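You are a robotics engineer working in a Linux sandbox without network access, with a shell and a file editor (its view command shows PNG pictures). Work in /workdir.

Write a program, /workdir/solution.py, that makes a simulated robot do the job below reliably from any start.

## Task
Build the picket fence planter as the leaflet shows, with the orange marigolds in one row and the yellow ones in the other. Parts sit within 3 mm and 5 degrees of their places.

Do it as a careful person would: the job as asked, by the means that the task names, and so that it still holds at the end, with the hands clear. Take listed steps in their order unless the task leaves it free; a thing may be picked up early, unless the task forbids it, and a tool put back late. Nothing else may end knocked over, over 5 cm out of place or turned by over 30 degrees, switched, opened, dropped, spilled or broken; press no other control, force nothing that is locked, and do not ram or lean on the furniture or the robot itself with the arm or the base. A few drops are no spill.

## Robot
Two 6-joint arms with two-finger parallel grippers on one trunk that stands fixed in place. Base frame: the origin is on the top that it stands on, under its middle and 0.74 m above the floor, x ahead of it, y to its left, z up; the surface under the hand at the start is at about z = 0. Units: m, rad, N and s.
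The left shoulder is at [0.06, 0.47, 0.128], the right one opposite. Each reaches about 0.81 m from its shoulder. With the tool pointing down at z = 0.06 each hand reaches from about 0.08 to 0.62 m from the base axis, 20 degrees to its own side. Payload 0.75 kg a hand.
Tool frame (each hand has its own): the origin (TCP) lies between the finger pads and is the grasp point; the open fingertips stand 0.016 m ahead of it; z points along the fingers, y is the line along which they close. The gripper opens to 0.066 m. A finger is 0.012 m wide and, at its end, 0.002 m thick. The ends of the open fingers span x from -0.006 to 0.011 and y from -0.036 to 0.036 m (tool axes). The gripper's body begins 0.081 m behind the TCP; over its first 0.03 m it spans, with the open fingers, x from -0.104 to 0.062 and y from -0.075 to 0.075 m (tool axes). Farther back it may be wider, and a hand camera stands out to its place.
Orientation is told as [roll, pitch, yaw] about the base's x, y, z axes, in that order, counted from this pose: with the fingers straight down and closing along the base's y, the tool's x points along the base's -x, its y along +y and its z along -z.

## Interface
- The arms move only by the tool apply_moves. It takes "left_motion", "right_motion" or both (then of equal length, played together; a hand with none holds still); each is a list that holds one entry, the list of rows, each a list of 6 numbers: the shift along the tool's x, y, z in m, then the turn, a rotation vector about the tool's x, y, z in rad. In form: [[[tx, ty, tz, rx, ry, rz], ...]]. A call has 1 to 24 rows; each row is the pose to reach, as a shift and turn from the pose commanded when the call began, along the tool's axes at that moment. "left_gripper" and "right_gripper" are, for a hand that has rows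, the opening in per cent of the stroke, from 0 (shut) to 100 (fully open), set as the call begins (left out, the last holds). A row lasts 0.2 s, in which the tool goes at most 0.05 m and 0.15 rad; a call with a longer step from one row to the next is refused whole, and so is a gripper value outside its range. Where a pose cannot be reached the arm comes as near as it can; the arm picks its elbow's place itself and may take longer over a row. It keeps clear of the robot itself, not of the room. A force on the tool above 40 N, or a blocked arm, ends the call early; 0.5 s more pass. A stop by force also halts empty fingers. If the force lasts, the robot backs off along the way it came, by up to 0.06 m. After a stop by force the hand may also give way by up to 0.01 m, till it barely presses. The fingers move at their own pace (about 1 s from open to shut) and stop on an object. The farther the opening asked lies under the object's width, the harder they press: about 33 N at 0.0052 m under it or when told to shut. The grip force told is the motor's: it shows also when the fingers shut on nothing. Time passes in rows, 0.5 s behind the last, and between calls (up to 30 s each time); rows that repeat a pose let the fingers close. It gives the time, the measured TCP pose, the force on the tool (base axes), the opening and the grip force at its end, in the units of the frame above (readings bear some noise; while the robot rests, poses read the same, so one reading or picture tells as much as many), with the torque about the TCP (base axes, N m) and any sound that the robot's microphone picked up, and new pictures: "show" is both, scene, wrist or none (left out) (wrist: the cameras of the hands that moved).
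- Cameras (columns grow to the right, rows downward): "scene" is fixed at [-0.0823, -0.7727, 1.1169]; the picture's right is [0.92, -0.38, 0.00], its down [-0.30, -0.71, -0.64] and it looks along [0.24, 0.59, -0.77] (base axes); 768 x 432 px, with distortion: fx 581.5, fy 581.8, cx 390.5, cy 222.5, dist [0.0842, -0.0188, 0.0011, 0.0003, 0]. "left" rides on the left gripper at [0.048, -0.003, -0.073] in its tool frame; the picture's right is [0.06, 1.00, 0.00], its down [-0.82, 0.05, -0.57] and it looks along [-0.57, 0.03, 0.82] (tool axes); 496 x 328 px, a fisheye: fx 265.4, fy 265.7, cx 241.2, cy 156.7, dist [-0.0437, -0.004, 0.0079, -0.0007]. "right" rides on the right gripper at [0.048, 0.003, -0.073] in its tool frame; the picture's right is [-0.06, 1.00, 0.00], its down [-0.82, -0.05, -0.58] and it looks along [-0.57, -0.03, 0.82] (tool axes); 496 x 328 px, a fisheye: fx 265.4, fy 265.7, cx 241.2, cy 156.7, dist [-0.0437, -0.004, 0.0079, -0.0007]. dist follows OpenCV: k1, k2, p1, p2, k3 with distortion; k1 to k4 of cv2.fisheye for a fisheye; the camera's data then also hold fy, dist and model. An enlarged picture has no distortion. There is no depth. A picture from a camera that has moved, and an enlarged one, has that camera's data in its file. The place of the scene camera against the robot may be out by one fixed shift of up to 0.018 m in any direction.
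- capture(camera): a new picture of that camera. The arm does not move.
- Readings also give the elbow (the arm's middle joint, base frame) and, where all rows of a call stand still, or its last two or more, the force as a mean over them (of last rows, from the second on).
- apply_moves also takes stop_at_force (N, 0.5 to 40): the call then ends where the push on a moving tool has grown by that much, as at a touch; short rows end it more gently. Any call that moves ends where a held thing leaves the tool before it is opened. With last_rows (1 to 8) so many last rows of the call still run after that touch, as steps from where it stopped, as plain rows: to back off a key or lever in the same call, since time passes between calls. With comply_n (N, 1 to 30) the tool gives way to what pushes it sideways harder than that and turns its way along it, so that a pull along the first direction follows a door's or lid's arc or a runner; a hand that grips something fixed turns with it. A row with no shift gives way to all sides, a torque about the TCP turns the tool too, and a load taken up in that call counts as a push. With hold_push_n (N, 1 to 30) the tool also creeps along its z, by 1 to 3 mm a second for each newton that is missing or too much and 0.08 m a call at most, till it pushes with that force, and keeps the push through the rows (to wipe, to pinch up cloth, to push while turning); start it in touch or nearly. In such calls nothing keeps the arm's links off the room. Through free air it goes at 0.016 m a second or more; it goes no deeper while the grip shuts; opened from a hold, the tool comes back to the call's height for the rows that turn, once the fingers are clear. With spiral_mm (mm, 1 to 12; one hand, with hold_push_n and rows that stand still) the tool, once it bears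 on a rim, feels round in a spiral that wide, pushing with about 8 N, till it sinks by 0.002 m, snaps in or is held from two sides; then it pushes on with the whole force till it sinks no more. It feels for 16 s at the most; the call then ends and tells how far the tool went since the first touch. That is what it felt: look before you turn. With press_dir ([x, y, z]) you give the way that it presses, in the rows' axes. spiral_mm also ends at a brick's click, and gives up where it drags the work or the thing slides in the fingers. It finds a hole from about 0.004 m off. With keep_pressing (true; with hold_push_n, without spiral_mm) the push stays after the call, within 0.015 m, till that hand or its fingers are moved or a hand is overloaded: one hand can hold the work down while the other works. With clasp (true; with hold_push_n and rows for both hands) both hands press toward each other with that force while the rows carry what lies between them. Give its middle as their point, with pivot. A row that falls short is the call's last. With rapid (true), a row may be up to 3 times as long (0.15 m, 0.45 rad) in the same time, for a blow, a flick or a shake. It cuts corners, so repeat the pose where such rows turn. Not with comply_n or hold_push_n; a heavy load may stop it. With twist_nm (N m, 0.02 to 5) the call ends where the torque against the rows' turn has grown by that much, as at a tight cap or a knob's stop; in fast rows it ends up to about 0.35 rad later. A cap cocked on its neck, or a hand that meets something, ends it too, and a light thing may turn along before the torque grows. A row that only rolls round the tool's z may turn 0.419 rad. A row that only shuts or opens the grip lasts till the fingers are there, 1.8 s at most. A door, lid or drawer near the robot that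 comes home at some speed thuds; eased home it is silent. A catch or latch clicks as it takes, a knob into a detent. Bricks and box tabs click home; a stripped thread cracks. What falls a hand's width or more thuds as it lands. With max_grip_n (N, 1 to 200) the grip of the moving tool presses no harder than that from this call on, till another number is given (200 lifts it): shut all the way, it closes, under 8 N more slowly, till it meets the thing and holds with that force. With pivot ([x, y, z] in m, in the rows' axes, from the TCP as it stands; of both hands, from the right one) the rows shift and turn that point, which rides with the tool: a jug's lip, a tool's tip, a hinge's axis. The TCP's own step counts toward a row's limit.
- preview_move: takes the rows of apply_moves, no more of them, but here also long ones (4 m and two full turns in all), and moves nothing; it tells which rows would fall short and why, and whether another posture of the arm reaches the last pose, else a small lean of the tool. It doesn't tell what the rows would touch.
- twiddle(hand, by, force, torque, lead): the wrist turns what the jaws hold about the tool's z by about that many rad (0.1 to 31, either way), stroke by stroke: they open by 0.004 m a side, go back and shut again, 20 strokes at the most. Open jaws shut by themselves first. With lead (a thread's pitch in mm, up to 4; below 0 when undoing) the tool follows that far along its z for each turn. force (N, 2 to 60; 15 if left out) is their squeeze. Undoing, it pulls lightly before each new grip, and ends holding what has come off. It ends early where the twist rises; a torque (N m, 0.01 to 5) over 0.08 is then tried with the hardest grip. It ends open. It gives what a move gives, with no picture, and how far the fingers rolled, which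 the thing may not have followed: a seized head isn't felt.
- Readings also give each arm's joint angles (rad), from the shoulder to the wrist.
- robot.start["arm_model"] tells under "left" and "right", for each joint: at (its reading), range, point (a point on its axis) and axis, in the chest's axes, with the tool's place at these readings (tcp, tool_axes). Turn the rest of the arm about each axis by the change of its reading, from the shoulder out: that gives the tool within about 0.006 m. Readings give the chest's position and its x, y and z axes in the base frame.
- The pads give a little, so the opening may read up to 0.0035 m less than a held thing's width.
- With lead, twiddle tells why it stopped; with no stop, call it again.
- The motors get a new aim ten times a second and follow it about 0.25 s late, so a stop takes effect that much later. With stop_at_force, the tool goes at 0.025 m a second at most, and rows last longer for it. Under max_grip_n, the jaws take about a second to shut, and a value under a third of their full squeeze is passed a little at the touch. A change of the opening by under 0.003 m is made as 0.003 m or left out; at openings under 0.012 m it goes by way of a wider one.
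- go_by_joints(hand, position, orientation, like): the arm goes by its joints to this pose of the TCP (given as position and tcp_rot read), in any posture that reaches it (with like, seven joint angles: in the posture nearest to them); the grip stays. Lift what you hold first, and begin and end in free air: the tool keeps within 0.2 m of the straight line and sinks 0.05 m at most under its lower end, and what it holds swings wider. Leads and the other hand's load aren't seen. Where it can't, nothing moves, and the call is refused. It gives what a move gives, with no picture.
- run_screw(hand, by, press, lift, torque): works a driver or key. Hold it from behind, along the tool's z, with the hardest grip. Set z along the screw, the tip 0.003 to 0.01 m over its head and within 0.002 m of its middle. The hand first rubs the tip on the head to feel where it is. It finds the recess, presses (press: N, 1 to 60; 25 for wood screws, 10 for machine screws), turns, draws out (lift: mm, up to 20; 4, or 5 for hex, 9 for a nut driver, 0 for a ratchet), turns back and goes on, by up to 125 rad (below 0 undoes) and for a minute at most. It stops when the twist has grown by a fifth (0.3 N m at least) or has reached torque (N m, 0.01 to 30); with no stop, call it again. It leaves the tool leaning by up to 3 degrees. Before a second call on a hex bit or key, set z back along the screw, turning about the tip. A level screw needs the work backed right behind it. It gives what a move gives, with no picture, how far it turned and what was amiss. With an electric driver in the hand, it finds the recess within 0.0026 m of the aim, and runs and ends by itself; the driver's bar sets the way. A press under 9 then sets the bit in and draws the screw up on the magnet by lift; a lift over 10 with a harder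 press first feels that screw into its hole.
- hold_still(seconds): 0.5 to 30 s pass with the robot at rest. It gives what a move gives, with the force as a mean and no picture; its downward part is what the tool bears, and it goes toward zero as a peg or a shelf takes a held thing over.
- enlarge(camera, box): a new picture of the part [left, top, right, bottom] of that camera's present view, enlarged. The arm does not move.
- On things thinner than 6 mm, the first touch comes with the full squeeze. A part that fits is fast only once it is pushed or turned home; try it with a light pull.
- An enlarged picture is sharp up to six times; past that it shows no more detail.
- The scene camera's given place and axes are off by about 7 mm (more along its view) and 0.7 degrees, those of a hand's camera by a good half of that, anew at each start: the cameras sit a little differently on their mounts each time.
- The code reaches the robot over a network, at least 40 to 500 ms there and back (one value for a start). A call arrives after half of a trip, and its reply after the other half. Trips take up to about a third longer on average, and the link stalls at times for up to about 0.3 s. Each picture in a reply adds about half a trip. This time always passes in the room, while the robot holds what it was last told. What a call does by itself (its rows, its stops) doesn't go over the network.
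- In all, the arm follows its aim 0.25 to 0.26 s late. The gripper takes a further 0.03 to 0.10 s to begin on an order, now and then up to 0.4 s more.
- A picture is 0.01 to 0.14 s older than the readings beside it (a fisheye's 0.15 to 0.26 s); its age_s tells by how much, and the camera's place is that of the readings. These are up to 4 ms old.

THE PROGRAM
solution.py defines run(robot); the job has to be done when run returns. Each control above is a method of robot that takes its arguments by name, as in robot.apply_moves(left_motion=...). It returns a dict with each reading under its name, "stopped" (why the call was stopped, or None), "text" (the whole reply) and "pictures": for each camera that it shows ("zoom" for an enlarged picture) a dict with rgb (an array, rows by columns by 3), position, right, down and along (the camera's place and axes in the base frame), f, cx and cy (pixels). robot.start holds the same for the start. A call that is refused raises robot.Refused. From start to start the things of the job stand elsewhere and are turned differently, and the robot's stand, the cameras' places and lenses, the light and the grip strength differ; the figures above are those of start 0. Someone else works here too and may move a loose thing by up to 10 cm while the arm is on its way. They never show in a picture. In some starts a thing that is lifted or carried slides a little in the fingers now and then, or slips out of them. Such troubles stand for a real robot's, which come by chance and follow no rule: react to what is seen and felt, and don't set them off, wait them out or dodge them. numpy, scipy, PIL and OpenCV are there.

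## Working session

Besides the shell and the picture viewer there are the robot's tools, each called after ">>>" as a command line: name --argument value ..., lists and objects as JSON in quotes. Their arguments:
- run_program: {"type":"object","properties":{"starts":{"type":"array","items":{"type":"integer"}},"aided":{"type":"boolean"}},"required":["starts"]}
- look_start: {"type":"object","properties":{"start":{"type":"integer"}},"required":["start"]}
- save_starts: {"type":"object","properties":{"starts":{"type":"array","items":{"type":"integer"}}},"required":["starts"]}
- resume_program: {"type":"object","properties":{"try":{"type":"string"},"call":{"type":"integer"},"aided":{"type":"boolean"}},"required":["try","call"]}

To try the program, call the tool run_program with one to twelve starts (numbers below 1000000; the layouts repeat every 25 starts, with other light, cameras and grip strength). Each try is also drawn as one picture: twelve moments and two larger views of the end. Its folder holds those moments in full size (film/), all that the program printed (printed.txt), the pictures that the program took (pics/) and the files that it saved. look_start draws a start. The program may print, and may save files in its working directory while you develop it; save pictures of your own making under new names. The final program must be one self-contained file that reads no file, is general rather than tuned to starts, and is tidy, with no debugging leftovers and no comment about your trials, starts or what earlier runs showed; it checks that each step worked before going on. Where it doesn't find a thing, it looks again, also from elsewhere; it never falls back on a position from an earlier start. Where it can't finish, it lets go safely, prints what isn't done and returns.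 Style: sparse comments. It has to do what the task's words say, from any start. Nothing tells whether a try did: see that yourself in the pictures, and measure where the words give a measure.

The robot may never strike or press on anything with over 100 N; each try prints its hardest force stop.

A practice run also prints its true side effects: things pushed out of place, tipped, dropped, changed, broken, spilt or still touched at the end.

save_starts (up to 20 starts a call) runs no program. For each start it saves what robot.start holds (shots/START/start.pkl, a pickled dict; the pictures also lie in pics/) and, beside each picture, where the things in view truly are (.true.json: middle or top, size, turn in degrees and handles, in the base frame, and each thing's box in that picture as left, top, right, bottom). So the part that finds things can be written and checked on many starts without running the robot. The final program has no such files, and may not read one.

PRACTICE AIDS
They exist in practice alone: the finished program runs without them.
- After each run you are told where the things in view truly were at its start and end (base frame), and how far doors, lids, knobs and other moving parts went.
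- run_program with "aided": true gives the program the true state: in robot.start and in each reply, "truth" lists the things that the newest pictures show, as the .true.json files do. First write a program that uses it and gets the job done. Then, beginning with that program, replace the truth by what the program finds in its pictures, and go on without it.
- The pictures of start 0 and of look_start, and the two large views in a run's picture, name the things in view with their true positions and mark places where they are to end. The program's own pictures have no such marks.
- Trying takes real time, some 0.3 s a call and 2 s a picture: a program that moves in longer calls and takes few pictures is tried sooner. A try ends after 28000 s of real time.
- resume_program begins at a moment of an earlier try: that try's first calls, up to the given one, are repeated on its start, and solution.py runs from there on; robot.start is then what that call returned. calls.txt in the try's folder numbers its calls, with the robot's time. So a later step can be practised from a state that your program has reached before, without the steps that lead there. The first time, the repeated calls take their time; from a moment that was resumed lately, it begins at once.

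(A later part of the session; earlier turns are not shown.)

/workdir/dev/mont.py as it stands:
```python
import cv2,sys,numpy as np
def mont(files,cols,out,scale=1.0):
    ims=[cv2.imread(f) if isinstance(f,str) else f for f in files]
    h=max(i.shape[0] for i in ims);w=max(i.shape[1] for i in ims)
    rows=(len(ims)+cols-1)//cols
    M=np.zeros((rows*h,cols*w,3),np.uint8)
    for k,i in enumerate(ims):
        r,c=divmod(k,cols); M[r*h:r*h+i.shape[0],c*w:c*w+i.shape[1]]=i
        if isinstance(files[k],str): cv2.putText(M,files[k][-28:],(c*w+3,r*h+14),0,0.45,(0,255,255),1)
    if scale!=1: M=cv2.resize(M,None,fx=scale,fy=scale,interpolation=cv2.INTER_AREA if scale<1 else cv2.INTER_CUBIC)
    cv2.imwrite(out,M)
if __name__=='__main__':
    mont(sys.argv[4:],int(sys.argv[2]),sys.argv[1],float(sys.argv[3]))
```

```bash
cd /workdir; d=$(ls -d runs/* | tail -1); grep -v '^left\|^chest' $d/printed.txt | tr -d ',' | cut -c1-400
```

```text
still 0.8 [0.3447 -0.0836 0.2432] [-0.009 0.007 0.002] [4.7 6.4 5.2] [0.935 0.483 0.0 0.827 0.002 1.841 0.934] None 0.34
t: 0.8
right_position: [0.3447 -0.0836 0.2432]
right_tcp_rot: [-0.009 0.007 0.002]
right_wrist_force: [4.7 6.4 5.2]
right_mean force: [3.91 5.29 4.47]
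right_moment: [-0.2 0.2 0.02]
right_finger_gap: 0.066
right_finger_force: 0.0
right_joint angles: [0.935 0.483 0.0 0.827 0.002 1.841 0.934]
right_elbow: [0.174 -0.315 0.366]
right joints allow a turn about the tool's z of: [2.094 -3.84]
big 2.3 [0.3435 -0.1633 0.1584] [-0.021 0.019 0.002] [6.2 8.5 1.6] [0.824 0.234 0.0 1.499 0.0 1.44 0.822] None 0.59
still 3.6 [0.343 -0.1644 0.1577] [-0.021 0.019 0.002] [6.4 8.1 2.0] [0.824 0.23 0.0 1.504 0.0 1.435 0.82] None 0.47
still 4.9 [0.3429 -0.1646 0.1577] [-0.021 0.019 0.002] [5.0 7.0 0.9] [0.824 0.229 0.0 1.506 0.0 1.435 0.82] None 0.47
still 6.2 [0.3429 -0.1647 0.1578] [-0.021 0.019 0.002] [5.9 5.7 1.5] [0.824 0.229 0.0 1.506 0.0 1.435 0.82] None 0.47
still 11.6 [0.3429 -0.1651 0.1584] [-0.019 0.017 0.0] [4.2 5.8 -0.2] [0.822 0.225 0.0 1.51 0.0 1.433 0.82] None 2.23
0 1 12.5 [0.3437 -0.1657 0.1586] [-0.019 0.017 0.002] [-1.5 -1.1 -4.1] [0.82 0.225 0.0 1.508 0.0 1.433 0.817] None 0.6
0 1 13.4 [0.3455 -0.166 0.1598] [-0.016 0.016 0.002] [-3.7 -2.9 -3.4] [0.817 0.225 0.0 1.504 0.0 1.433 0.813] None 0.35
0 1 14.3 [0.3476 -0.1661 0.1616] [-0.011 0.01 0.002] [-4.1 -3.7 -2.5] [0.813 0.225 0.0 1.499 0.0 1.433 0.81] None 0.35
0 1 15.2 [0.3491 -0.1663 0.1634] [-0.009 0.009 0.0] [-5.0 -4.4 -2.9] [0.81 0.225 0.0 1.492 0.0 1.436 0.808] None 0.36
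0 1 16.1 [0.3512 -0.1654 0.1667] [-0.003 0.004 0.002] [-6.4 -6.1 -3.6] [0.808 0.225 0.0 1.48 0.0 1.44 0.806] None 0.34
0 -1 16.9 [0.3513 -0.1653 0.1668] [-0.003 0.004 0.0] [-2.3 -1.4 -0.5] [0.808 0.225 0.0 1.48 0.002 1.44 0.806] None 0.34
0 -1 17.8 [0.3513 -0.1654 0.1667] [-0.003 0.004 0.0] [1.9 3.1 2.4] [0.808 0.227 0.0 1.48 0.002 1.44 0.806] None 0.55
0 -1 18.7 [0.3497 -0.1651 0.1658] [-0.005 0.005 0.002] [4.0 3.2 2.4] [0.81 0.225 0.0 1.484 0.002 1.44 0.808] None 0.36
0 -1 19.6 [0.348 -0.1655 0.1638] [-0.011 0.011 0.002] [5.2 3.9 3.2] [0.813 0.225 0.0 1.491 0.002 1.44 0.81] None 0.35
0 -1 20.5 [0.3454 -0.1653 0.1618] [-0.014 0.014 0.001] [6.3 5.3 3.1] [0.817 0.225 0.0 1.497 0.002 1.44 0.815] None 0.35
0 -1 21.4 [0.3436 -0.1652 0.1606] [-0.017 0.018 0.002] [7.0 6.0 2.2] [0.82 0.225 0.0 1.503 0.002 1.44 0.817] None 0.35
0 -1 22.2 [0.3421 -0.1651 0.1589] [-0.019 0.019 0.002] [6.8 6.5 1.6] [0.824 0.225 0.0 1.51 0.002 1.436 0.82] None 0.34
0 -1 23.1 [0.3402 -0.1646 0.1579] [-0.023 0.021 0.002] [7.7 7.4 2.5] [0.827 0.223 0.0 1.513 0.002 1.435 0.824] None 0.52
0 -1 24.0 [0.3368 -0.1649 0.1565] [-0.024 0.023 0.002] [7.6 7.8 1.8] [0.833 0.218 0.0 1.525 0.002 1.431 0.831] None 0.34
0 -1 24.9 [0.3354 -0.1645 0.1577] [-0.023 0.021 0.002] [7.1 8.1 1.6] [0.836 0.215 0.0 1.527 0.002 1.431 0.834] None 0.33
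0 1 25.8 [0.3353 -0.1645 0.1577] [-0.023 0.021 0.002] [4.8 5.5 0.7] [0.836 0.215 0.0 1.527 0.002 1.431 0.834] None 0.32
0 1 26.7 [0.3362 -0.1652 0.1578] [-0.023 0.021 0.002] [1.4 2.7 -1.2] [0.834 0.215 0.0 1.527 0.002 1.431 0.833] None 0.34
0 1 27.5 [0.3379 -0.1662 0.1579] [-0.021 0.021 0.002] [-2.4 -1.1 -3.5] [0.829 0.215 0.0 1.527 0.002 1.431 0.827] None 0.33
0 1 28.4 [0.3389 -0.1657 0.1594] [-0.017 0.018 0.002] [-3.1 -2.8 -3.5] [0.829 0.213 0.0 1.522 0.002 1.431 0.826] None 0.6
0 1 29.3 [0.3413 -0.1654 0.162] [-0.012 0.012 0.002] [-4.0 -3.5 -4.2] [0.824 0.213 0.0 1.515 0.002 1.431 0.822] None 0.36
1 1 30.2 [0.3427 -0.1644 0.1644] [-0.007 0.007 0.002] [-4.3 -5.6 -4.1] [0.824 0.213 0.0 1.506 0.002 1.433 0.822] None 0.36
1 1 31.1 [0.3432 -0.1632 0.1665] [-0.004 0.005 0.002] [-6.0 -6.4 -3.7] [0.824 0.213 0.0 1.499 0.002 1.436 0.822] None 0.36
1 1 32.0 [0.3435 -0.1614 0.1681] [-0.002 0.002 0.001] [-6.9 -6.5 -2.1] [0.827 0.216 0.0 1.491 0.002 1.438 0.824] None 0.36
1 1 32.9 [0.3429 -0.1595 0.1681] [-0.002 0.002 0.001] [-6.2 -6.8 -3.5] [0.831 0.218 0.0 1.487 0.002 1.438 0.827] None 0.35
1 1 33.7 [0.3431 -0.1575 0.1676] [0.0 0.002 0.001] [-6.2 -7.6 -2.8] [0.834 0.225 0.0 1.478 0.002 1.44 0.831] None 0.54
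1 -1 34.6 [0.3431 -0.1574 0.1677] [0.0 0.002 0.001] [-1.0 -1.8 0.8] [0.834 0.225 0.0 1.478 0.002 1.44 0.831] None 0.35
1 -1 35.5 [0.3431 -0.1574 0.1675] [0.0 0.002 0.001] [2.0 2.4 2.7] [0.834 0.225 0.0 1.478 0.002 1.44 0.831] None 0.35
1 -1 36.4 [0.3437 -0.1586 0.1667] [-0.003 0.003 0.001] [2.0 3.6 2.2] [0.831 0.225 0.0 1.482 0.002 1.44 0.829] None 0.35
1 -1 37.3 [0.3428 -0.1609 0.164] [-0.01 0.01 0.002] [2.6 4.5 1.5] [0.829 0.225 0.0 1.491 0.002 1.44 0.826] None 0.36
1 -1 38.1 [0.343 -0.1631 0.1622] [-0.014 0.014 0.002] [5.1 6.4 2.8] [0.826 0.225 0.0 1.497 0.002 1.44 0.822] None 0.35
1 -1 39.0 [0.3434 -0.1649 0.1606] [-0.018 0.017 0.002] [5.6 6.9 2.3] [0.822 0.225 0.0 1.503 0.002 1.438 0.819] None 0.58
1 -1 39.9 [0.3436 -0.1668 0.1593] [-0.019 0.021 0.002] [5.7 7.9 1.8] [0.819 0.225 0.0 1.508 0.002 1.438 0.817] None 0.35
1 -1 40.8 [0.3439 -0.1682 0.1579] [-0.023 0.022 0.0] [7.4 7.9 2.5] [0.815 0.223 0.0 1.513 0.002 1.436 0.813] None 0.37
1 -1 41.7 [0.3439 -0.1709 0.1576] [-0.023 0.022 0.0] [6.3 6.9 1.5] [0.812 0.218 0.0 1.522 0.002 1.433 0.81] None 0.38
1 -1 42.6 [0.3441 -0.1727 0.1576] [-0.023 0.024 0.0] [7.0 7.8 1.7] [0.808 0.216 0.0 1.527 0.002 1.433 0.806] None 0.37
1 1 43.4 [0.344 -0.1728 0.1576] [-0.023 0.024 0.0] [4.6 4.5 0.1] [0.808 0.215 0.0 1.527 0.002 1.433 0.806] None 0.36
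1 1 44.3 [0.344 -0.1727 0.1578] [-0.023 0.022 0.0] [0.7 2.5 -1.5] [0.808 0.215 0.0 1.527 0.002 1.433 0.806] None 0.55
1 1 45.2 [0.3432 -0.1716 0.1584] [-0.021 0.021 0.002] [-2.5 -1.9 -3.3] [0.81 0.215 0.0 1.525 0.002 1.433 0.808] None 0.37
1 1 46.1 [0.3434 -0.1695 0.1601] [-0.018 0.017 0.002] [-1.9 -3.4 -3.4] [0.815 0.215 0.0 1.52 0.002 1.433 0.812] None 0.38
1 1 47.0 [0.3437 -0.1674 0.1622] [-0.012 0.012 0.001] [-3.7 -4.1 -3.6] [0.817 0.215 0.0 1.513 0.002 1.433 0.815] None 0.37
2 1 47.9 [0.3439 -0.1668 0.1647] [-0.01 0.012 0.001] [-4.6 -4.4 -4.3] [0.817 0.215 0.0 1.504 0.002 1.44 0.815] None 0.35
2 1 48.8 [0.3441 -0.1671 0.1652] [-0.012 0.012 0.001] [-2.5 -3.1 -4.3] [0.817 0.213 0.0 1.503 0.002 1.443 0.815] None 0.35
2 1 49.6 [0.3435 -0.1671 0.1663] [-0.012 0.014 0.002] [-3.1 -3.9 -3.6] [0.817 0.213 0.0 1.499 0.002 1.447 0.815] None 0.61
2 1 50.5 [0.3438 -0.1669 0.1686] [-0.012 0.014 0.002] [-2.9 -4.0 -4.9] [0.817 0.213 0.0 1.492 0.002 1.456 0.815] None 0.36
2 1 51.4 [0.3438 -0.1668 0.1702] [-0.014 0.014 0.002] [-2.2 -3.2 -4.4] [0.819 0.213 0.0 1.487 0.002 1.463 0.815] None 0.36
2 -1 52.3 [0.3439 -0.1667 0.1704] [-0.012 0.014 0.002] [-0.1 -1.7 -2.4] [0.819 0.213 0.0 1.485 0.002 1.463 0.815] None 0.37
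2 -1 53.2 [0.3439 -0.1665 0.1706] [-0.012 0.014 0.002] [-1.4 -2.3 -0.4] [0.819 0.213 0.0 1.485 0.002 1.463 0.815] None 0.36
2 -1 54.0 [0.345 -0.1652 0.1705] [-0.007 0.009 0.002] [3.8 3.7 2.7] [0.819 0.213 0.0 1.485 0.002 1.454 0.815] None 0.35
2 -1 54.9 [0.345 -0.165 0.1695] [-0.005 0.007 0.002] [3.4 3.7 2.6] [0.819 0.213 0.0 1.489 0.002 1.449 0.815] None 0.58
2 -1 55.8 [0.3446 -0.1656 0.167] [-0.007 0.007 0.001] [2.8 2.2 2.9] [0.819 0.213 0.0 1.497 0.002 1.442 0.815] None 0.35
2 -1 56.7 [0.3447 -0.1654 0.1656] [-0.006 0.007 0.002] [2.7 3.1 3.6] [0.819 0.213 0.0 1.503 0.002 1.433 0.815] None 0.36
2 -1 57.6 [0.3446 -0.1652 0.1643] [-0.003 0.005 0.002] [3.1 2.5 4.1] [0.819 0.213 0.0 1.506 0.002 1.428 0.815] None 0.36
2 -1 58.5 [0.3447 -0.1647 0.1629] [-0.001 0.004 0.002] [3.1 1.7 3.6] [0.819 0.213 0.0 1.511 0.002 1.421 0.815] None 0.37
2 -1 59.3 [0.3444 -0.1652 0.1608] [-0.001 0.004 0.002] [2.7 1.3 3.1] [0.819 0.213 0.0 1.518 0.002 1.415 0.815] None 0.37
2 -1 60.2 [0.3447 -0.1649 0.1603] [0.0 0.002 0.002] [2.2 2.6 3.8] [0.819 0.213 0.0 1.52 0.002 1.412 0.815] None 0.55
2 1 61.1 [0.3445 -0.1649 0.1602] [-0.002 0.004 0.002] [2.0 1.7 2.6] [0.819 0.213 0.0 1.52 0.002 1.41 0.815] None 0.36
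2 1 62.0 [0.3444 -0.165 0.1601] [-0.002 0.004 0.002] [0.0 0.0 -1.2] [0.819 0.215 0.0 1.52 0.002 1.412 0.815] None 0.36
2 1 62.9 [0.3438 -0.166 0.16] [-0.005 0.007 0.002] [-1.7 -2.2 -2.2] [0.819 0.215 0.0 1.52 0.002 1.417 0.815] None 0.37
2 1 63.8 [0.343 -0.1667 0.1601] [-0.01 0.011 0.002] [-3.8 -4.6 -3.9] [0.819 0.215 0.0 1.52 0.002 1.422 0.815] None 0.37
2 1 64.6 [0.3433 -0.1662 0.162] [-0.009 0.011 0.002] [-3.5 -3.6 -4.1] [0.819 0.215 0.0 1.513 0.002 1.429 0.815] None 0.35
from [0.03 0.   0.  ] 66.1 [0.3471 -0.1652 0.1566] [-0.022 0.024 0.002] [7.3 7.7 2.0] [0.815 0.241 0.0 1.494 0.002 1.44 0.812] None 0.79
from [-0.03  0.    0.  ] 67.6 [0.3432 -0.1647 0.1681] [0.0 0.002 0.002] [-6.8 -6.6 -3.4] [0.822 0.206 0.0 1.504 0.002 1.433 0.819] None 0.62
from [0.   0.03 0.  ] 69.1 [0.3447 -0.1624 0.1565] [-0.023 0.023 0.002] [6.5 7.8 1.4] [0.824 0.243 0.0 1.492 0.002 1.44 0.82] None 0.61
from [ 0.   -0.03  0.  ] 70.6 [0.3435 -0.1681 0.1676] [0.0 0.002 0.002] [-6.0 -6.4 -3.6] [0.815 0.199 0.0 1.515 0.002 1.429 0.813] None 0.61
from [0.   0.   0.03] 72.0 [0.3446 -0.1655 0.172] [0.004 -0.002 0.002] [1.2 1.6 4.1] [0.819 0.201 0.0 1.496 0.002 1.44 0.815] None 0.78
from [ 0.    0.   -0.03] 73.5 [0.3429 -0.1672 0.1594] [-0.012 0.014 0.002] [-3.2 -3.4 -4.5] [0.819 0.215 0.0 1.52 0.002 1.426 0.815] None 0.62
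from [0.03 0.   0.  ] 75.0 [0.3476 -0.1646 0.1562] [-0.023 0.025 0.002] [7.4 7.5 2.2] [0.815 0.244 0.0 1.491 0.002 1.442 0.812] None 0.63
dither 80.1 [0.3437 -0.1653 0.1595] [-0.016 0.017 0.002] [2.1 1.3 -0.5] [0.82 0.225 0.0 1.506 0.002 1.435 0.817] None 1.95
from [-0.03  0.    0.  ] 81.6 [0.3403 -0.1654 0.1678] [0.0 0.002 0.002] [-5.6 -5.0 -3.8] [0.826 0.197 0.0 1.517 0.002 1.429 0.824] None 0.79
dither 86.7 [0.3431 -0.1649 0.1613] [-0.014 0.014 0.002] [1.2 0.9 -1.1] [0.822 0.22 0.0 1.508 0.002 1.435 0.819] None 1.89
from [0.   0.03 0.  ] 88.2 [0.3425 -0.1631 0.1556] [-0.023 0.023 0.002] [6.2 8.1 1.8] [0.826 0.236 0.0 1.504 0.002 1.435 0.824] None 0.79
dither 93.2 [0.3437 -0.1645 0.1631] [-0.012 0.014 0.002] [1.4 1.2 0.7] [0.822 0.222 0.0 1.499 0.002 1.44 0.819] None 1.98
from [ 0.   -0.03  0.  ] 94.7 [0.344 -0.1684 0.1677] [0.0 0.002 0.002] [-6.2 -6.5 -2.9] [0.815 0.199 0.0 1.515 0.002 1.429 0.812] None 0.86
dither 99.8 [0.3438 -0.1649 0.1607] [-0.014 0.014 0.002] [1.4 1.7 0.9] [0.82 0.223 0.0 1.504 0.002 1.435 0.819] None 1.99
from [0.   0.   0.03] 101.3 [0.3442 -0.1642 0.1637] [-0.012 0.014 0.002] [5.2 5.9 2.5] [0.82 0.222 0.0 1.496 0.002 1.442 0.819] None 0.84
dither 106.4 [0.3448 -0.1649 0.162] [-0.011 0.012 0.002] [1.9 1.8 0.4] [0.819 0.222 0.0 1.503 0.002 1.435 0.817] None 2.28
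from [ 0.    0.   -0.03] 107.8 [0.3435 -0.166 0.1588] [-0.014 0.016 0.002] [-2.6 -3.1 -4.2] [0.819 0.222 0.0 1.513 0.002 1.428 0.817] None 0.61
dither 112.9 [0.3437 -0.1648 0.1631] [-0.011 0.012 0.002] [1.9 2.9 1.6] [0.82 0.22 0.0 1.503 0.002 1.436 0.819] None 2.03
{'stopped': None 'text': 'right hand would fall short: row 2 (row 2: the arm is stretched; short by 0.396 m and 0.0 rad; no clear posture reaches the last pose from here)' 'right hand would fall short': 'row 2 (row 2: the arm is stretched; short by 0.396 m and 0.0 rad; no clear posture reaches the last pose from here)' 'pictures': {}}
t: 114.8
right_position: [0.3436 -0.1648 0.163]
right_tcp_rot: [-0.011 0.012 0.002]
right_wrist_force: [2.1 2.8 1.5]
right_mean force: [2.56 2.46 1.62]
right_moment: [-0.13 0.14 0.01]
right_finger_gap: 0.066
right_finger_force: 0.1
right_joint angles: [0.82 0.22 0.0 1.503 0.002 1.436 0.819]
right_elbow: [0.144 -0.38 0.408]
t: 116.2
right_position: [0.3041 -0.2965 0.2422]
right_tcp_rot: [-0.002 0.022 0.495]
right_wrist_force: [5.7 4.7 1.7]
right_moment: [0.12 -0.2 -0.03]
right_finger_gap: 0.066
right_finger_force: 0.0
right_joint angles: [0.618 -0.183 0.0 1.726 0.002 1.62 0.122]
right_elbow: [0.063 -0.4681 0.4341]
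t: 117.9
right_position: [0.3024 -0.2984 0.2417]
right_tcp_rot: [-0.004 0.026 0.501]
right_wrist_force: [5.8 4.5 1.7]
right_mean force: [6.14 4.3 2.8]
right_moment: [-0.01 0.01 0.02]
right_finger_gap: 0.0
right_finger_force: 25.1
right_joint angles: [0.616 -0.188 0.0 1.735 -0.002 1.623 0.115]
right_elbow: [0.062 -0.469 0.434]
right joints allow a turn about the tool's z of: [2.793 -3.142]
taken
```

```bash
cd /workdir; mkdir -p src; cat > src/a_geom.py <<'E'
"""Builds the picket fence planter with two arms, guided by the hand cameras."""
import itertools

import cv2
import numpy as np
from scipy import ndimage
from scipy.optimize import least_squares
from scipy.spatial.transform import Rotation

PI = np.pi
EX, EY, EZ = np.eye(3)
DOWN = np.diag([-1.0, 1.0, -1.0])
norm = np.linalg.norm


# ---------------------------------------------------------------- geometry

def vec(*values):
    return np.array(values, float)


def unit(v):
    return v / (norm(v, axis=-1, keepdims=True) + 1e-12)


def wrap(angle, period=2 * PI):
    return (angle + period / 2) % period - period / 2


def rot(v):
    return cv2.Rodrigues(np.array(v, float))[0]


def rotvec(R):
    return Rotation.from_matrix(R).as_rotvec()


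def pose(p=(0, 0, 0), R=None):
    T = np.eye(4)
    T[:3, 3] = p
    if R is not None:
        T[:3, :3] = R
    return T


def flat(x, y, yaw, z=0.0):
    return pose((x, y, z), rot(EZ * yaw))


def yaw_of(T):
    return np.arctan2(T[1, 0], T[0, 0])


def heading(yaw):
    return vec(np.cos(yaw), np.sin(yaw), 0)


def inv(T):
    return pose(-T[:3, :3].T @ T[:3, 3], T[:3, :3].T)


def place(T, points):
    return np.asarray(points) @ T[:3, :3].T + T[:3, 3]


def twist(x):
    return pose(x[:3], rot(x[3:6]))


def untwist(T):
    return np.r_[T[:3, 3], rotvec(T[:3, :3])]


def shifted(T, by):
    return pose(T[:3, 3] + by, T[:3, :3])


def blend(A, B, s):
    return A @ twist(untwist(inv(A) @ B) * s)


def swing(a, b):
    """The least rotation that takes direction a to direction b."""
    axis = np.cross(a, b)
    return rot(unit(axis) * np.arctan2(norm(axis), a @ b))


def frame(z, x):
    z = unit(z)
    y = unit(np.cross(z, x))
    return np.column_stack([np.cross(y, z), y, z])


class Chain:
    """Waist, shoulder, elbow and a spherical wrist; the left arm's signs are unmirrored."""
    JOINTS = [0, 1, 3, 4, 5, 6]

    def __init__(self, model, chest):
        points = np.array(model["point"]) + chest
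        mirror = model["axis"][0][2]
        self.signs = vec(mirror, 1, 1, mirror, 1, mirror)
        self.limits = np.array(model["range"])[self.JOINTS]
        self.shoulder = points[1]
        upper = points[3] - points[1]
        self.upper = norm(upper)
        self.fore = norm(points[5] - points[3])
        self.hand = norm(np.array(model["tcp"]) + chest - points[5])
        self.crook = np.arctan2(upper @ heading(mirror * model["at"][0]), upper[2]) - model["at"][1]

    def links(self, q):
        out = heading(q[0])
        a, b = q[1] + self.crook, q[1] + q[2]
        elbow = self.shoulder + self.upper * (out * np.sin(a) + EZ * np.cos(a))
        wrist = elbow + self.fore * (out * np.sin(b) + EZ * np.cos(b))
        R = rot(EZ * q[0]) @ rot(EY * b) @ rot(EZ * q[3]) @ rot(EY * q[4]) @ rot(EZ * q[5])
        return elbow, wrist, pose(wrist + self.hand * R[:, 2], R)

    def forward(self, q):
        return self.links(q)[2]

    def jacobian(self, q):
        elbow, wrist, T = self.links(q)
        side, fore = heading(q[0] + PI / 2), unit(wrist - elbow)
        axes = np.array([EZ, side, side, fore, rot(fore * q[3]) @ side, T[:3, 2]])
        levers = T[:3, 3] - np.array([self.shoulder, self.shoulder, elbow, wrist, wrist, wrist])
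        return np.vstack([np.cross(axes, levers).T, axes.T])

    def stretch(self, T):
        return norm(T[:3, 3] - self.hand * T[:3, 2] - self.shoulder)

    def inverse(self, T, margin=0.0):
        """Joint angles with the wrist bent forward, or None where they leave their range."""
        w = T[:3, 3] - self.hand * T[:3, 2] - self.shoulder
        cosine = (w @ w - self.upper ** 2 - self.fore ** 2) / (2 * self.upper * self.fore)
        if abs(cosine) >= 1:
            return None
        bend = np.arccos(cosine)
        a = np.arctan2(np.hypot(w[0], w[1]), w[2])
        a -= np.arctan2(self.fore * np.sin(bend), self.upper + self.fore * cosine)
        waist = np.arctan2(w[1], w[0])
        M = (rot(EZ * waist) @ rot(EY * (a + bend))).T @ T[:3, :3]
        q = vec(waist, a - self.crook, bend + self.crook, np.arctan2(M[1, 2], M[0, 2]),
                np.arccos(np.clip(M[2, 2], -1, 1)), np.arctan2(M[2, 1], -M[2, 0]))
        if np.any(q < self.limits[:, 0] + margin) or np.any(q > self.limits[:, 1] - margin):
            return None
        return q
E
cat > dev/fit1.py <<'E'
import sys,re,pickle
sys.path.insert(0,'src')
from a_geom import *
np.set_printoptions(precision=4,suppress=True,linewidth=200)
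for s in (0,1,2,3):
  d=pickle.load(open(f'shots/{s}/start.pkl','rb'))
  for h in ('left','right'):
    c=Chain(d['arm_model'][h],vec(0,0,.128));print(c.shoulder,c.upper,c.fore,c.hand,c.crook)
d=pickle.load(open('shots/0/start.pkl','rb'))
c=Chain(d['arm_model']['right'],vec(0,0,.128))
P=lambda p,r: pose(p,Rotation.from_euler('xyz',r).as_matrix()@DOWN)
cmd=P(d['right_position'],d['right_tcp_rot'])
E=[];TAU=[]
for l in open('runs/005_start0/printed.txt'):
    m=re.findall(r'\[[^\]]*,[^\]]*\]',l)
    if len(m)!=4: continue
    p,r,f,q=[np.array(eval(x)) for x in m]
    w=l.split()
    dd=np.zeros(3)
    if w[0]=='big': dd=vec(0,-.08,-.08)
    if w[0] in '012': dd[int(w[0])]=int(w[1])*0.002
    cmd=cmd@pose(DOWN@dd)
    qq=c.inverse(P(p,r));qc=c.inverse(cmd)
    tau=c.jacobian(qq).T@np.r_[f,0,0,0]
    E.append(qc-qq);TAU.append(tau)
    if len(E)%3==1: print(w[0],w[1],(qc-qq)*1000,tau[:3],np.abs(qq-q[c.JOINTS]).max().round(4))
E=np.array(E);TAU=np.array(TAU)
for j in range(5):
    k=np.polyfit(E[:,j],TAU[:,j],1);print(j,k,np.std(np.polyval(k,E[:,j])-TAU[:,j]))
E
python3 dev/fit1.py
```

```text
[0.06  0.47  0.128] 0.3059128307214328 0.2999792992858007 0.19971544757479331 0.19594118333163102
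[ 0.06  -0.47   0.128] 0.30589555407033947 0.29998093272739856 0.19971827657978625 0.19579119333899642
[0.06  0.47  0.128] 0.30591389311373224 0.3000113831173744 0.19971301910491462 0.1960151164752272
[ 0.06  -0.47   0.128] 0.30587025026962006 0.30005242875204324 0.19981393845275158 0.19592390348594285
[0.06  0.47  0.128] 0.305852251912586 0.30001499962501876 0.1997121428456467 0.1960096161167985
[ 0.06  -0.47   0.128] 0.30593733018381397 0.2999576803484118 0.1997166743163925 0.19584401917696248
[0.06  0.47  0.128] 0.3058930041697587 0.2999865330310679 0.19971464643335504 0.19585097186598294
[ 0.06  -0.47   0.128] 0.30585861112612145 0.3000291485839335 0.19971394543196025 0.19587084556082435
still 0.8 [-0.3315  0.7703 -1.6089  1.0474  2.8324 -0.0679] [ 0.006  -1.581  -2.4699] 0.0017
still 4.9 [ -1.9094 -10.95    -6.2811   0.1444   2.3664  -1.779 ] [ 0.4533 -0.1212 -2.3861] 0.0017
0 1 [ -2.2617  -3.094  -14.2826   0.2808   5.3389  -2.1907] [0.1444 1.6498 1.6468] 0.0016
0 1 [ -1.7276  10.9916 -17.8136  -0.7461   7.5446  -3.6303] [0.2465 0.9811 2.4702] 0.0018
0 -1 [ 4.2243  5.8413  0.642  -1.2084  2.0317  2.347 ] [ 0.3243 -0.874  -1.5651] 0.0012
0 -1 [ 4.1053 -7.0198  2.1041 -0.8718 -1.4219  3.2823] [-0.407  -1.0179 -2.9131] 0.0024
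0 -1 [  3.9834 -20.2557   7.1932   0.038   -4.6276   4.1738] [-0.2781 -0.7175 -3.3817] 0.0023
0 1 [ -1.2643 -14.1531  -2.2704  -0.1906  -1.2664  -1.0385] [ 0.0478 -0.0711 -2.0336] 0.0019
0 1 [ -2.6991  -0.4402 -15.4746  -1.9269   4.6677  -2.2984] [0.1624 1.3141 2.0546] 0.0014
1 1 [  3.4346  14.0835 -11.7146  -1.1121   4.7507   3.553 ] [0.0283 1.2071 3.2179] 0.001
1 1 [  3.86    19.0175 -15.0143  -1.5218   8.1048   3.0171] [-0.2141  0.7928  3.18  ] 0.0028
1 -1 [-3.4608  3.0413  4.5939 -0.3523  1.5791 -4.4536] [ 0.3985 -0.7716 -1.616 ] 0.0018
1 -1 [ -3.5435 -12.289    5.3587  -0.4435  -4.377   -3.372 ] [ 0.2469 -0.6687 -2.8563] 0.0018
1 -1 [ -2.6956 -19.7671   5.2676  -0.5429  -3.8796  -4.4064] [ 0.0746 -0.3421 -2.7734] 0.0019
1 1 [  3.7782 -10.7353  -6.688   -0.3966  -0.9547   2.0445] [ 0.5019  0.685  -0.1407] 0.002
1 1 [  4.531    4.0896 -12.2462  -0.7758   4.6457   3.6706] [-0.0436  1.3044  2.415 ] 0.0015
2 1 [  4.3821   2.4208 -16.2753  -2.2269   8.9719   4.7151] [-0.1667  1.3034  2.2593] 0.0016
2 -1 [ 4.4266  1.6415 -8.1008 -2.2227  1.5767  4.7304] [-0.4523  0.9416  1.017 ] 0.0029
2 -1 [ 3.4214  3.6157  6.3502 -1.9355 -4.952   3.6419] [ 0.0175 -0.8768 -1.9704] 0.0015
2 -1 [ 3.0044  7.2391  3.9637 -1.8545 -3.3611  3.2399] [-0.2334 -1.5666 -2.1755] 0.0017
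2 -1 [ 2.6212 10.164   6.6147 -1.7248 -4.6959  2.8575] [ 0.069  -1.4759 -1.9688] 0.0028
2 1 [  2.9562   6.858  -10.0247  -1.9478   8.1814   3.2372] [-0.1076  0.8264  1.3358] 0.0019
from [0.03 [  7.6963 -22.467    6.4001  -2.5466  -2.9584   8.2891] [-0.0144 -0.534  -3.2171] 0.0009
from [ [  5.7833  19.3834 -15.4106  -1.7149   8.1053   5.9829] [-0.003   1.1435  3.1978] 0.0013
from [0.03 [  7.6005 -26.251   10.4603  -2.5869  -4.6479   8.2205] [-0.103  -0.6259 -3.2544] 0.0012
dither 86.7 [-0.5492 -3.0102 -5.2753 -0.9451  1.9503 -0.3595] [-0.1113  0.507  -0.0421] 0.0018
from [ [  7.1577  19.0164 -14.5614  -1.7129   7.6211   7.3564] [0.0239 0.8448 3.04  ] 0.0005
dither 106.4 [ 2.6895 -4.1377 -1.2716 -1.4809  2.6279  2.9241] [-0.0671 -0.0781 -0.7588] 0.0015
0 [-48.4346   0.0892] 0.20294719546391057
1 [23.406  0.155] 0.9620462745759019
2 [-246.9783   -1.3316] 1.0873211121057331
3 [37.0541  0.0561] 0.11586184970233446
4 [208.7682  -0.6183] 0.8381446544971617
```

```bash
cd /workdir; cat > dev/explib.py <<'E'

import pickle
class Rec:
    def __init__(s,robot):
        s.r=robot; s.start=robot.start; s.Refused=robot.Refused; s.f=open('log.pkl','wb'); s.put('start',{},robot.start)
    def put(s,n,k,r):
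        r=dict(r); r['pictures']={c:{a:b for a,b in p.items() if a!='rgb'} for c,p in r.get('pictures',{}).items()}
        pickle.dump((n,k,r),s.f); s.f.flush()
    def __getattr__(s,n):
        def f(**k):
            r=getattr(s.r,n)(**k); s.put(n,k,r); return r
        return f
def rd(r,h): return pose(r[h+'_position'],Rotation.from_euler('xyz',r[h+'_tcp_rot']).as_matrix()@DOWN)
def campose(p): return pose(p['position'],np.column_stack([p['right'],p['down'],p['along']]))
class XArm:
    def __init__(s,robot,h):
        s.robot=robot;s.h=h;s.r=robot.start;s.c=Chain(robot.start['arm_model'][h],vec(0,0,.128));s.cmd=rd(s.r,h)
        s.pic=robot.start['pictures'][h]
        s.mount=inv(s.cmd)@campose(s.pic); s.mount=twist(untwist(s.mount))
    def go(s,T,grip=None,hold=1,step=1.0,**k):
        q0=s.c.inverse(s.cmd);q1=s.c.inverse(T)
        if q1 is None: print('no ik',T[:3,3]); return False
        n=1
        while True:
            P=[s.c.forward(q0+(q1-q0)*i/n) for i in range(n+1)]
            d=np.array([untwist(inv(a)@b) for a,b in zip(P,P[1:])])
            if norm(d[:,:3],axis=1).max()<0.04*step and norm(d[:,3:],axis=1).max()<0.14*step: break
            n+=1
        P=P[1:]+[P[-1]]*hold
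        for i in range(0,len(P),24):
            a={s.h+'_motion':[[untwist(inv(s.cmd)@p).tolist() for p in P[i:i+24]]]}
            if grip is not None: a[s.h+'_gripper']=grip
            s.r=s.robot.apply_moves(**a,**k); s.cmd=P[i:i+24][-1]
            if s.r['stopped']:
                print('STOP',s.r['stopped']); s.cmd=rd(s.r,s.h); return False
        return True
    def aim(s,t,yaw,elev,D,up=0.2):
        a=heading(np.radians(yaw))*np.cos(np.radians(elev))-EZ*np.sin(np.radians(elev))
        R=frame(a,heading(np.radians(yaw+90)))@rot(EX*-up)
        return pose(np.array(t)-a*D,R)@inv(s.mount)
    def zoom(s,t,rad):
        v=place(inv(rd(s.r,s.h)@s.mount),t); th=np.arctan2(np.hypot(*v[:2]),v[2])
        u=unit(v[:2])*th*(1-0.0437*th*th)*265.5+[241.2,156.7]; w=265*rad/norm(v)
        return s.robot.enlarge(camera=s.h,box=[int(max(0,u[0]-w)),int(max(0,u[1]-w)),int(min(496,u[0]+w)),int(min(328,u[1]+w))])
E
cat > dev/e2.py <<'E'
def run(robot):
    robot=Rec(robot)
    L,R=XArm(robot,'left'),XArm(robot,'right')
    B=flat(0.284,-0.042,np.radians(-86))
    pl=vec(0.17,0.284,0.045)
    for yaw,el,D in ((10,45,0.2),(-30,55,0.2),(-78,70,0.2)):
        if L.go(L.aim(pl,yaw,el,D),show='wrist'):
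            L.zoom(pl,0.11)
            for sg in (1,-1): L.zoom(pl+sg*0.065*heading(np.radians(-78)),0.05)
    for t in ((0.333,0.332,0.01),(0.435,0.203,0.01)):
      for yaw,el in ((-40,65),(10,45)):
        if L.go(L.aim(t,yaw,el,0.17),show='wrist'): L.zoom(t,0.08)
    L.go(pose((0.3,0.45,0.22),DOWN),grip=0,hold=3,show='wrist')
    for yaw,el,D in ((4,50,0.22),(50,55,0.22),(94,50,0.22),(180,70,0.22),(-100,85,0.22)):
        if R.go(R.aim(B[:3,3]+[0,0,0.03],yaw,el,D),show='wrist'):
            R.zoom(B[:3,3]+[0,0,0.03],0.13)
            for sx,sy in ((1,1),(-1,1),(-1,-1),(1,-1)): R.zoom(place(B,[sx*0.086,sy*0.041,0.05]),0.04)
    t=vec(0.423,-0.112,0.03)
    for yaw,el,D in ((55,60,0.2),(140,60,0.2)):
        if R.go(R.aim(t,yaw,el,D),show='wrist'):
            R.zoom(t,0.09);R.zoom(t,0.035)
    t=vec(0.302,-0.362,0.045)
    for yaw,el,D in ((-9,50,0.17),(40,60,0.17),(171,50,0.22)):
        if R.go(R.aim(t,yaw,el,D),show='wrist'):
            R.zoom(t,0.07)
    robot.capture(camera='scene')
    robot.enlarge(camera='scene',box=[360,195,488,267])
E
cat src/a_geom.py dev/explib.py dev/e2.py > solution.py
```

```text
(no output)
```

>>> run_program --starts '[0]' --aided true

```text
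start 0: the program ran to its end; ended at 72 s after 66 calls; force stops 0; side effects: none; picture: runs/006_start0/film.png
truly, at the start (base frame, m): planter base middle [0.284, -0.042, 0.035], turned -86.0 degrees; stem block middle [0.423, -0.112, 0.018], turned -125.0 degrees; long fence panel middle [0.17, 0.284, 0.043], turned -78.0 degrees; long fence panel middle [0.225, 0.295, 0.043], turned -78.0 degrees; short fence panel middle [0.302, -0.362, 0.043], turned -99.0 degrees; short fence panel middle [0.357, -0.371, 0.043], turned -99.0 degrees; plastic marigold middle [0.435, 0.203, 0.012], turned -24.0 degrees; plastic marigold middle [0.333, 0.332, 0.01], turned 48.0 degrees; plastic marigold middle [0.425, -0.004, 0.011], turned 156.0 degrees; plastic marigold middle [0.157, -0.287, 0.011], turned -119.0 degrees; plastic marigold middle [0.103, -0.039, 0.011], turned -169.0 degrees; plastic marigold middle [0.402, -0.249, 0.01], turned 142.0 degrees; flower stand middle [0.245, 0.115, 0.02], turned 0.0 degrees; flower stand middle [0.245, -0.215, 0.02], turned 0.0 degrees; long panel holder middle [0.197, 0.29, 0.01], turned -78.0 degrees; leaflet middle [0.605, -0.053, 0.133], turned -90.0 degrees
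truly, at the end (base frame, m): planter base middle [0.284, -0.042, 0.035], turned -86.0 degrees; stem block middle [0.423, -0.112, 0.018], turned -125.0 degrees; long fence panel middle [0.17, 0.284, 0.043], turned -78.0 degrees; long fence panel middle [0.225, 0.295, 0.043], turned -78.0 degrees; short fence panel middle [0.302, -0.362, 0.043], turned -99.0 degrees; short fence panel middle [0.357, -0.371, 0.043], turned -99.0 degrees; plastic marigold middle [0.435, 0.203, 0.012], turned -24.0 degrees; plastic marigold middle [0.333, 0.332, 0.01], turned 48.0 degrees; plastic marigold middle [0.425, -0.004, 0.011], turned 156.0 degrees; plastic marigold middle [0.157, -0.287, 0.011], turned -119.0 degrees; plastic marigold middle [0.103, -0.039, 0.011], turned -169.0 degrees; plastic marigold middle [0.402, -0.249, 0.01], turned 142.0 degrees; short panel holder middle [0.33, -0.366, 0.01], turned -99.0 degrees; flower stand middle [0.245, -0.215, 0.02], turned 0.0 degrees; long panel holder middle [0.197, 0.29, 0.01], turned -78.0 degrees; stock carton middle [0.62, -0.57, 0.055], turned -93.0 degrees
```

```bash
cd /workdir; d=$(ls -d runs/* | tail -1); echo $d; ls $d; ls $d/pics/*.png | xargs -n1 basename | tr '\n' ' '
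```

```text
runs/006_start0
calls.txt
film
film.png
log.pkl
pics
printed.txt
solution.py
000_left.png 000_right.png 000_scene.png 001_left.png 002_zoom.png 003_zoom.png 004_zoom.png 005_left.png 007_zoom.png 008_zoom.png 009_zoom.png 010_left.png 011_zoom.png 012_zoom.png 013_zoom.png 014_left.png 016_zoom.png 017_left.png 018_zoom.png 019_left.png 021_zoom.png 022_left.png 023_zoom.png 024_left.png 026_right.png 027_zoom.png 028_zoom.png 029_zoom.png 030_zoom.png 031_zoom.png 032_right.png 034_zoom.png 035_zoom.png 036_zoom.png 037_zoom.png 038_zoom.png 039_right.png 040_zoom.png 041_zoom.png 042_zoom.png 043_zoom.png 044_zoom.png 045_right.png 047_zoom.png 048_zoom.png 049_zoom.png 050_zoom.png 051_zoom.png 052_right.png 054_right.png 055_zoom.png 056_zoom.png 057_zoom.png 058_zoom.png 059_zoom.png 060_right.png 062_zoom.png 063_zoom.png 064_right.png 065_zoom.png 066_zoom.png 067_right.png 069_zoom.png 070_right.png 071_zoom.png 072_right.png 074_zoom.png 075_scene.png 076_zoom.png 
```

```bash
cd /workdir; d=runs/006_start0/pics; python3 dev/mont.py pics/m.png 4 1 $d/{001_left,002_zoom,003_zoom,004_zoom,007_zoom,008_zoom,009_zoom,011_zoom,016_zoom,018_zoom,021_zoom,024_left}.png;  python3 dev/mont.py pics/m2.png 4 1 $d/{027,028,029,034,040,041,055,056,062,063,069,071}_zoom.png
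```

```text
(no output)
```

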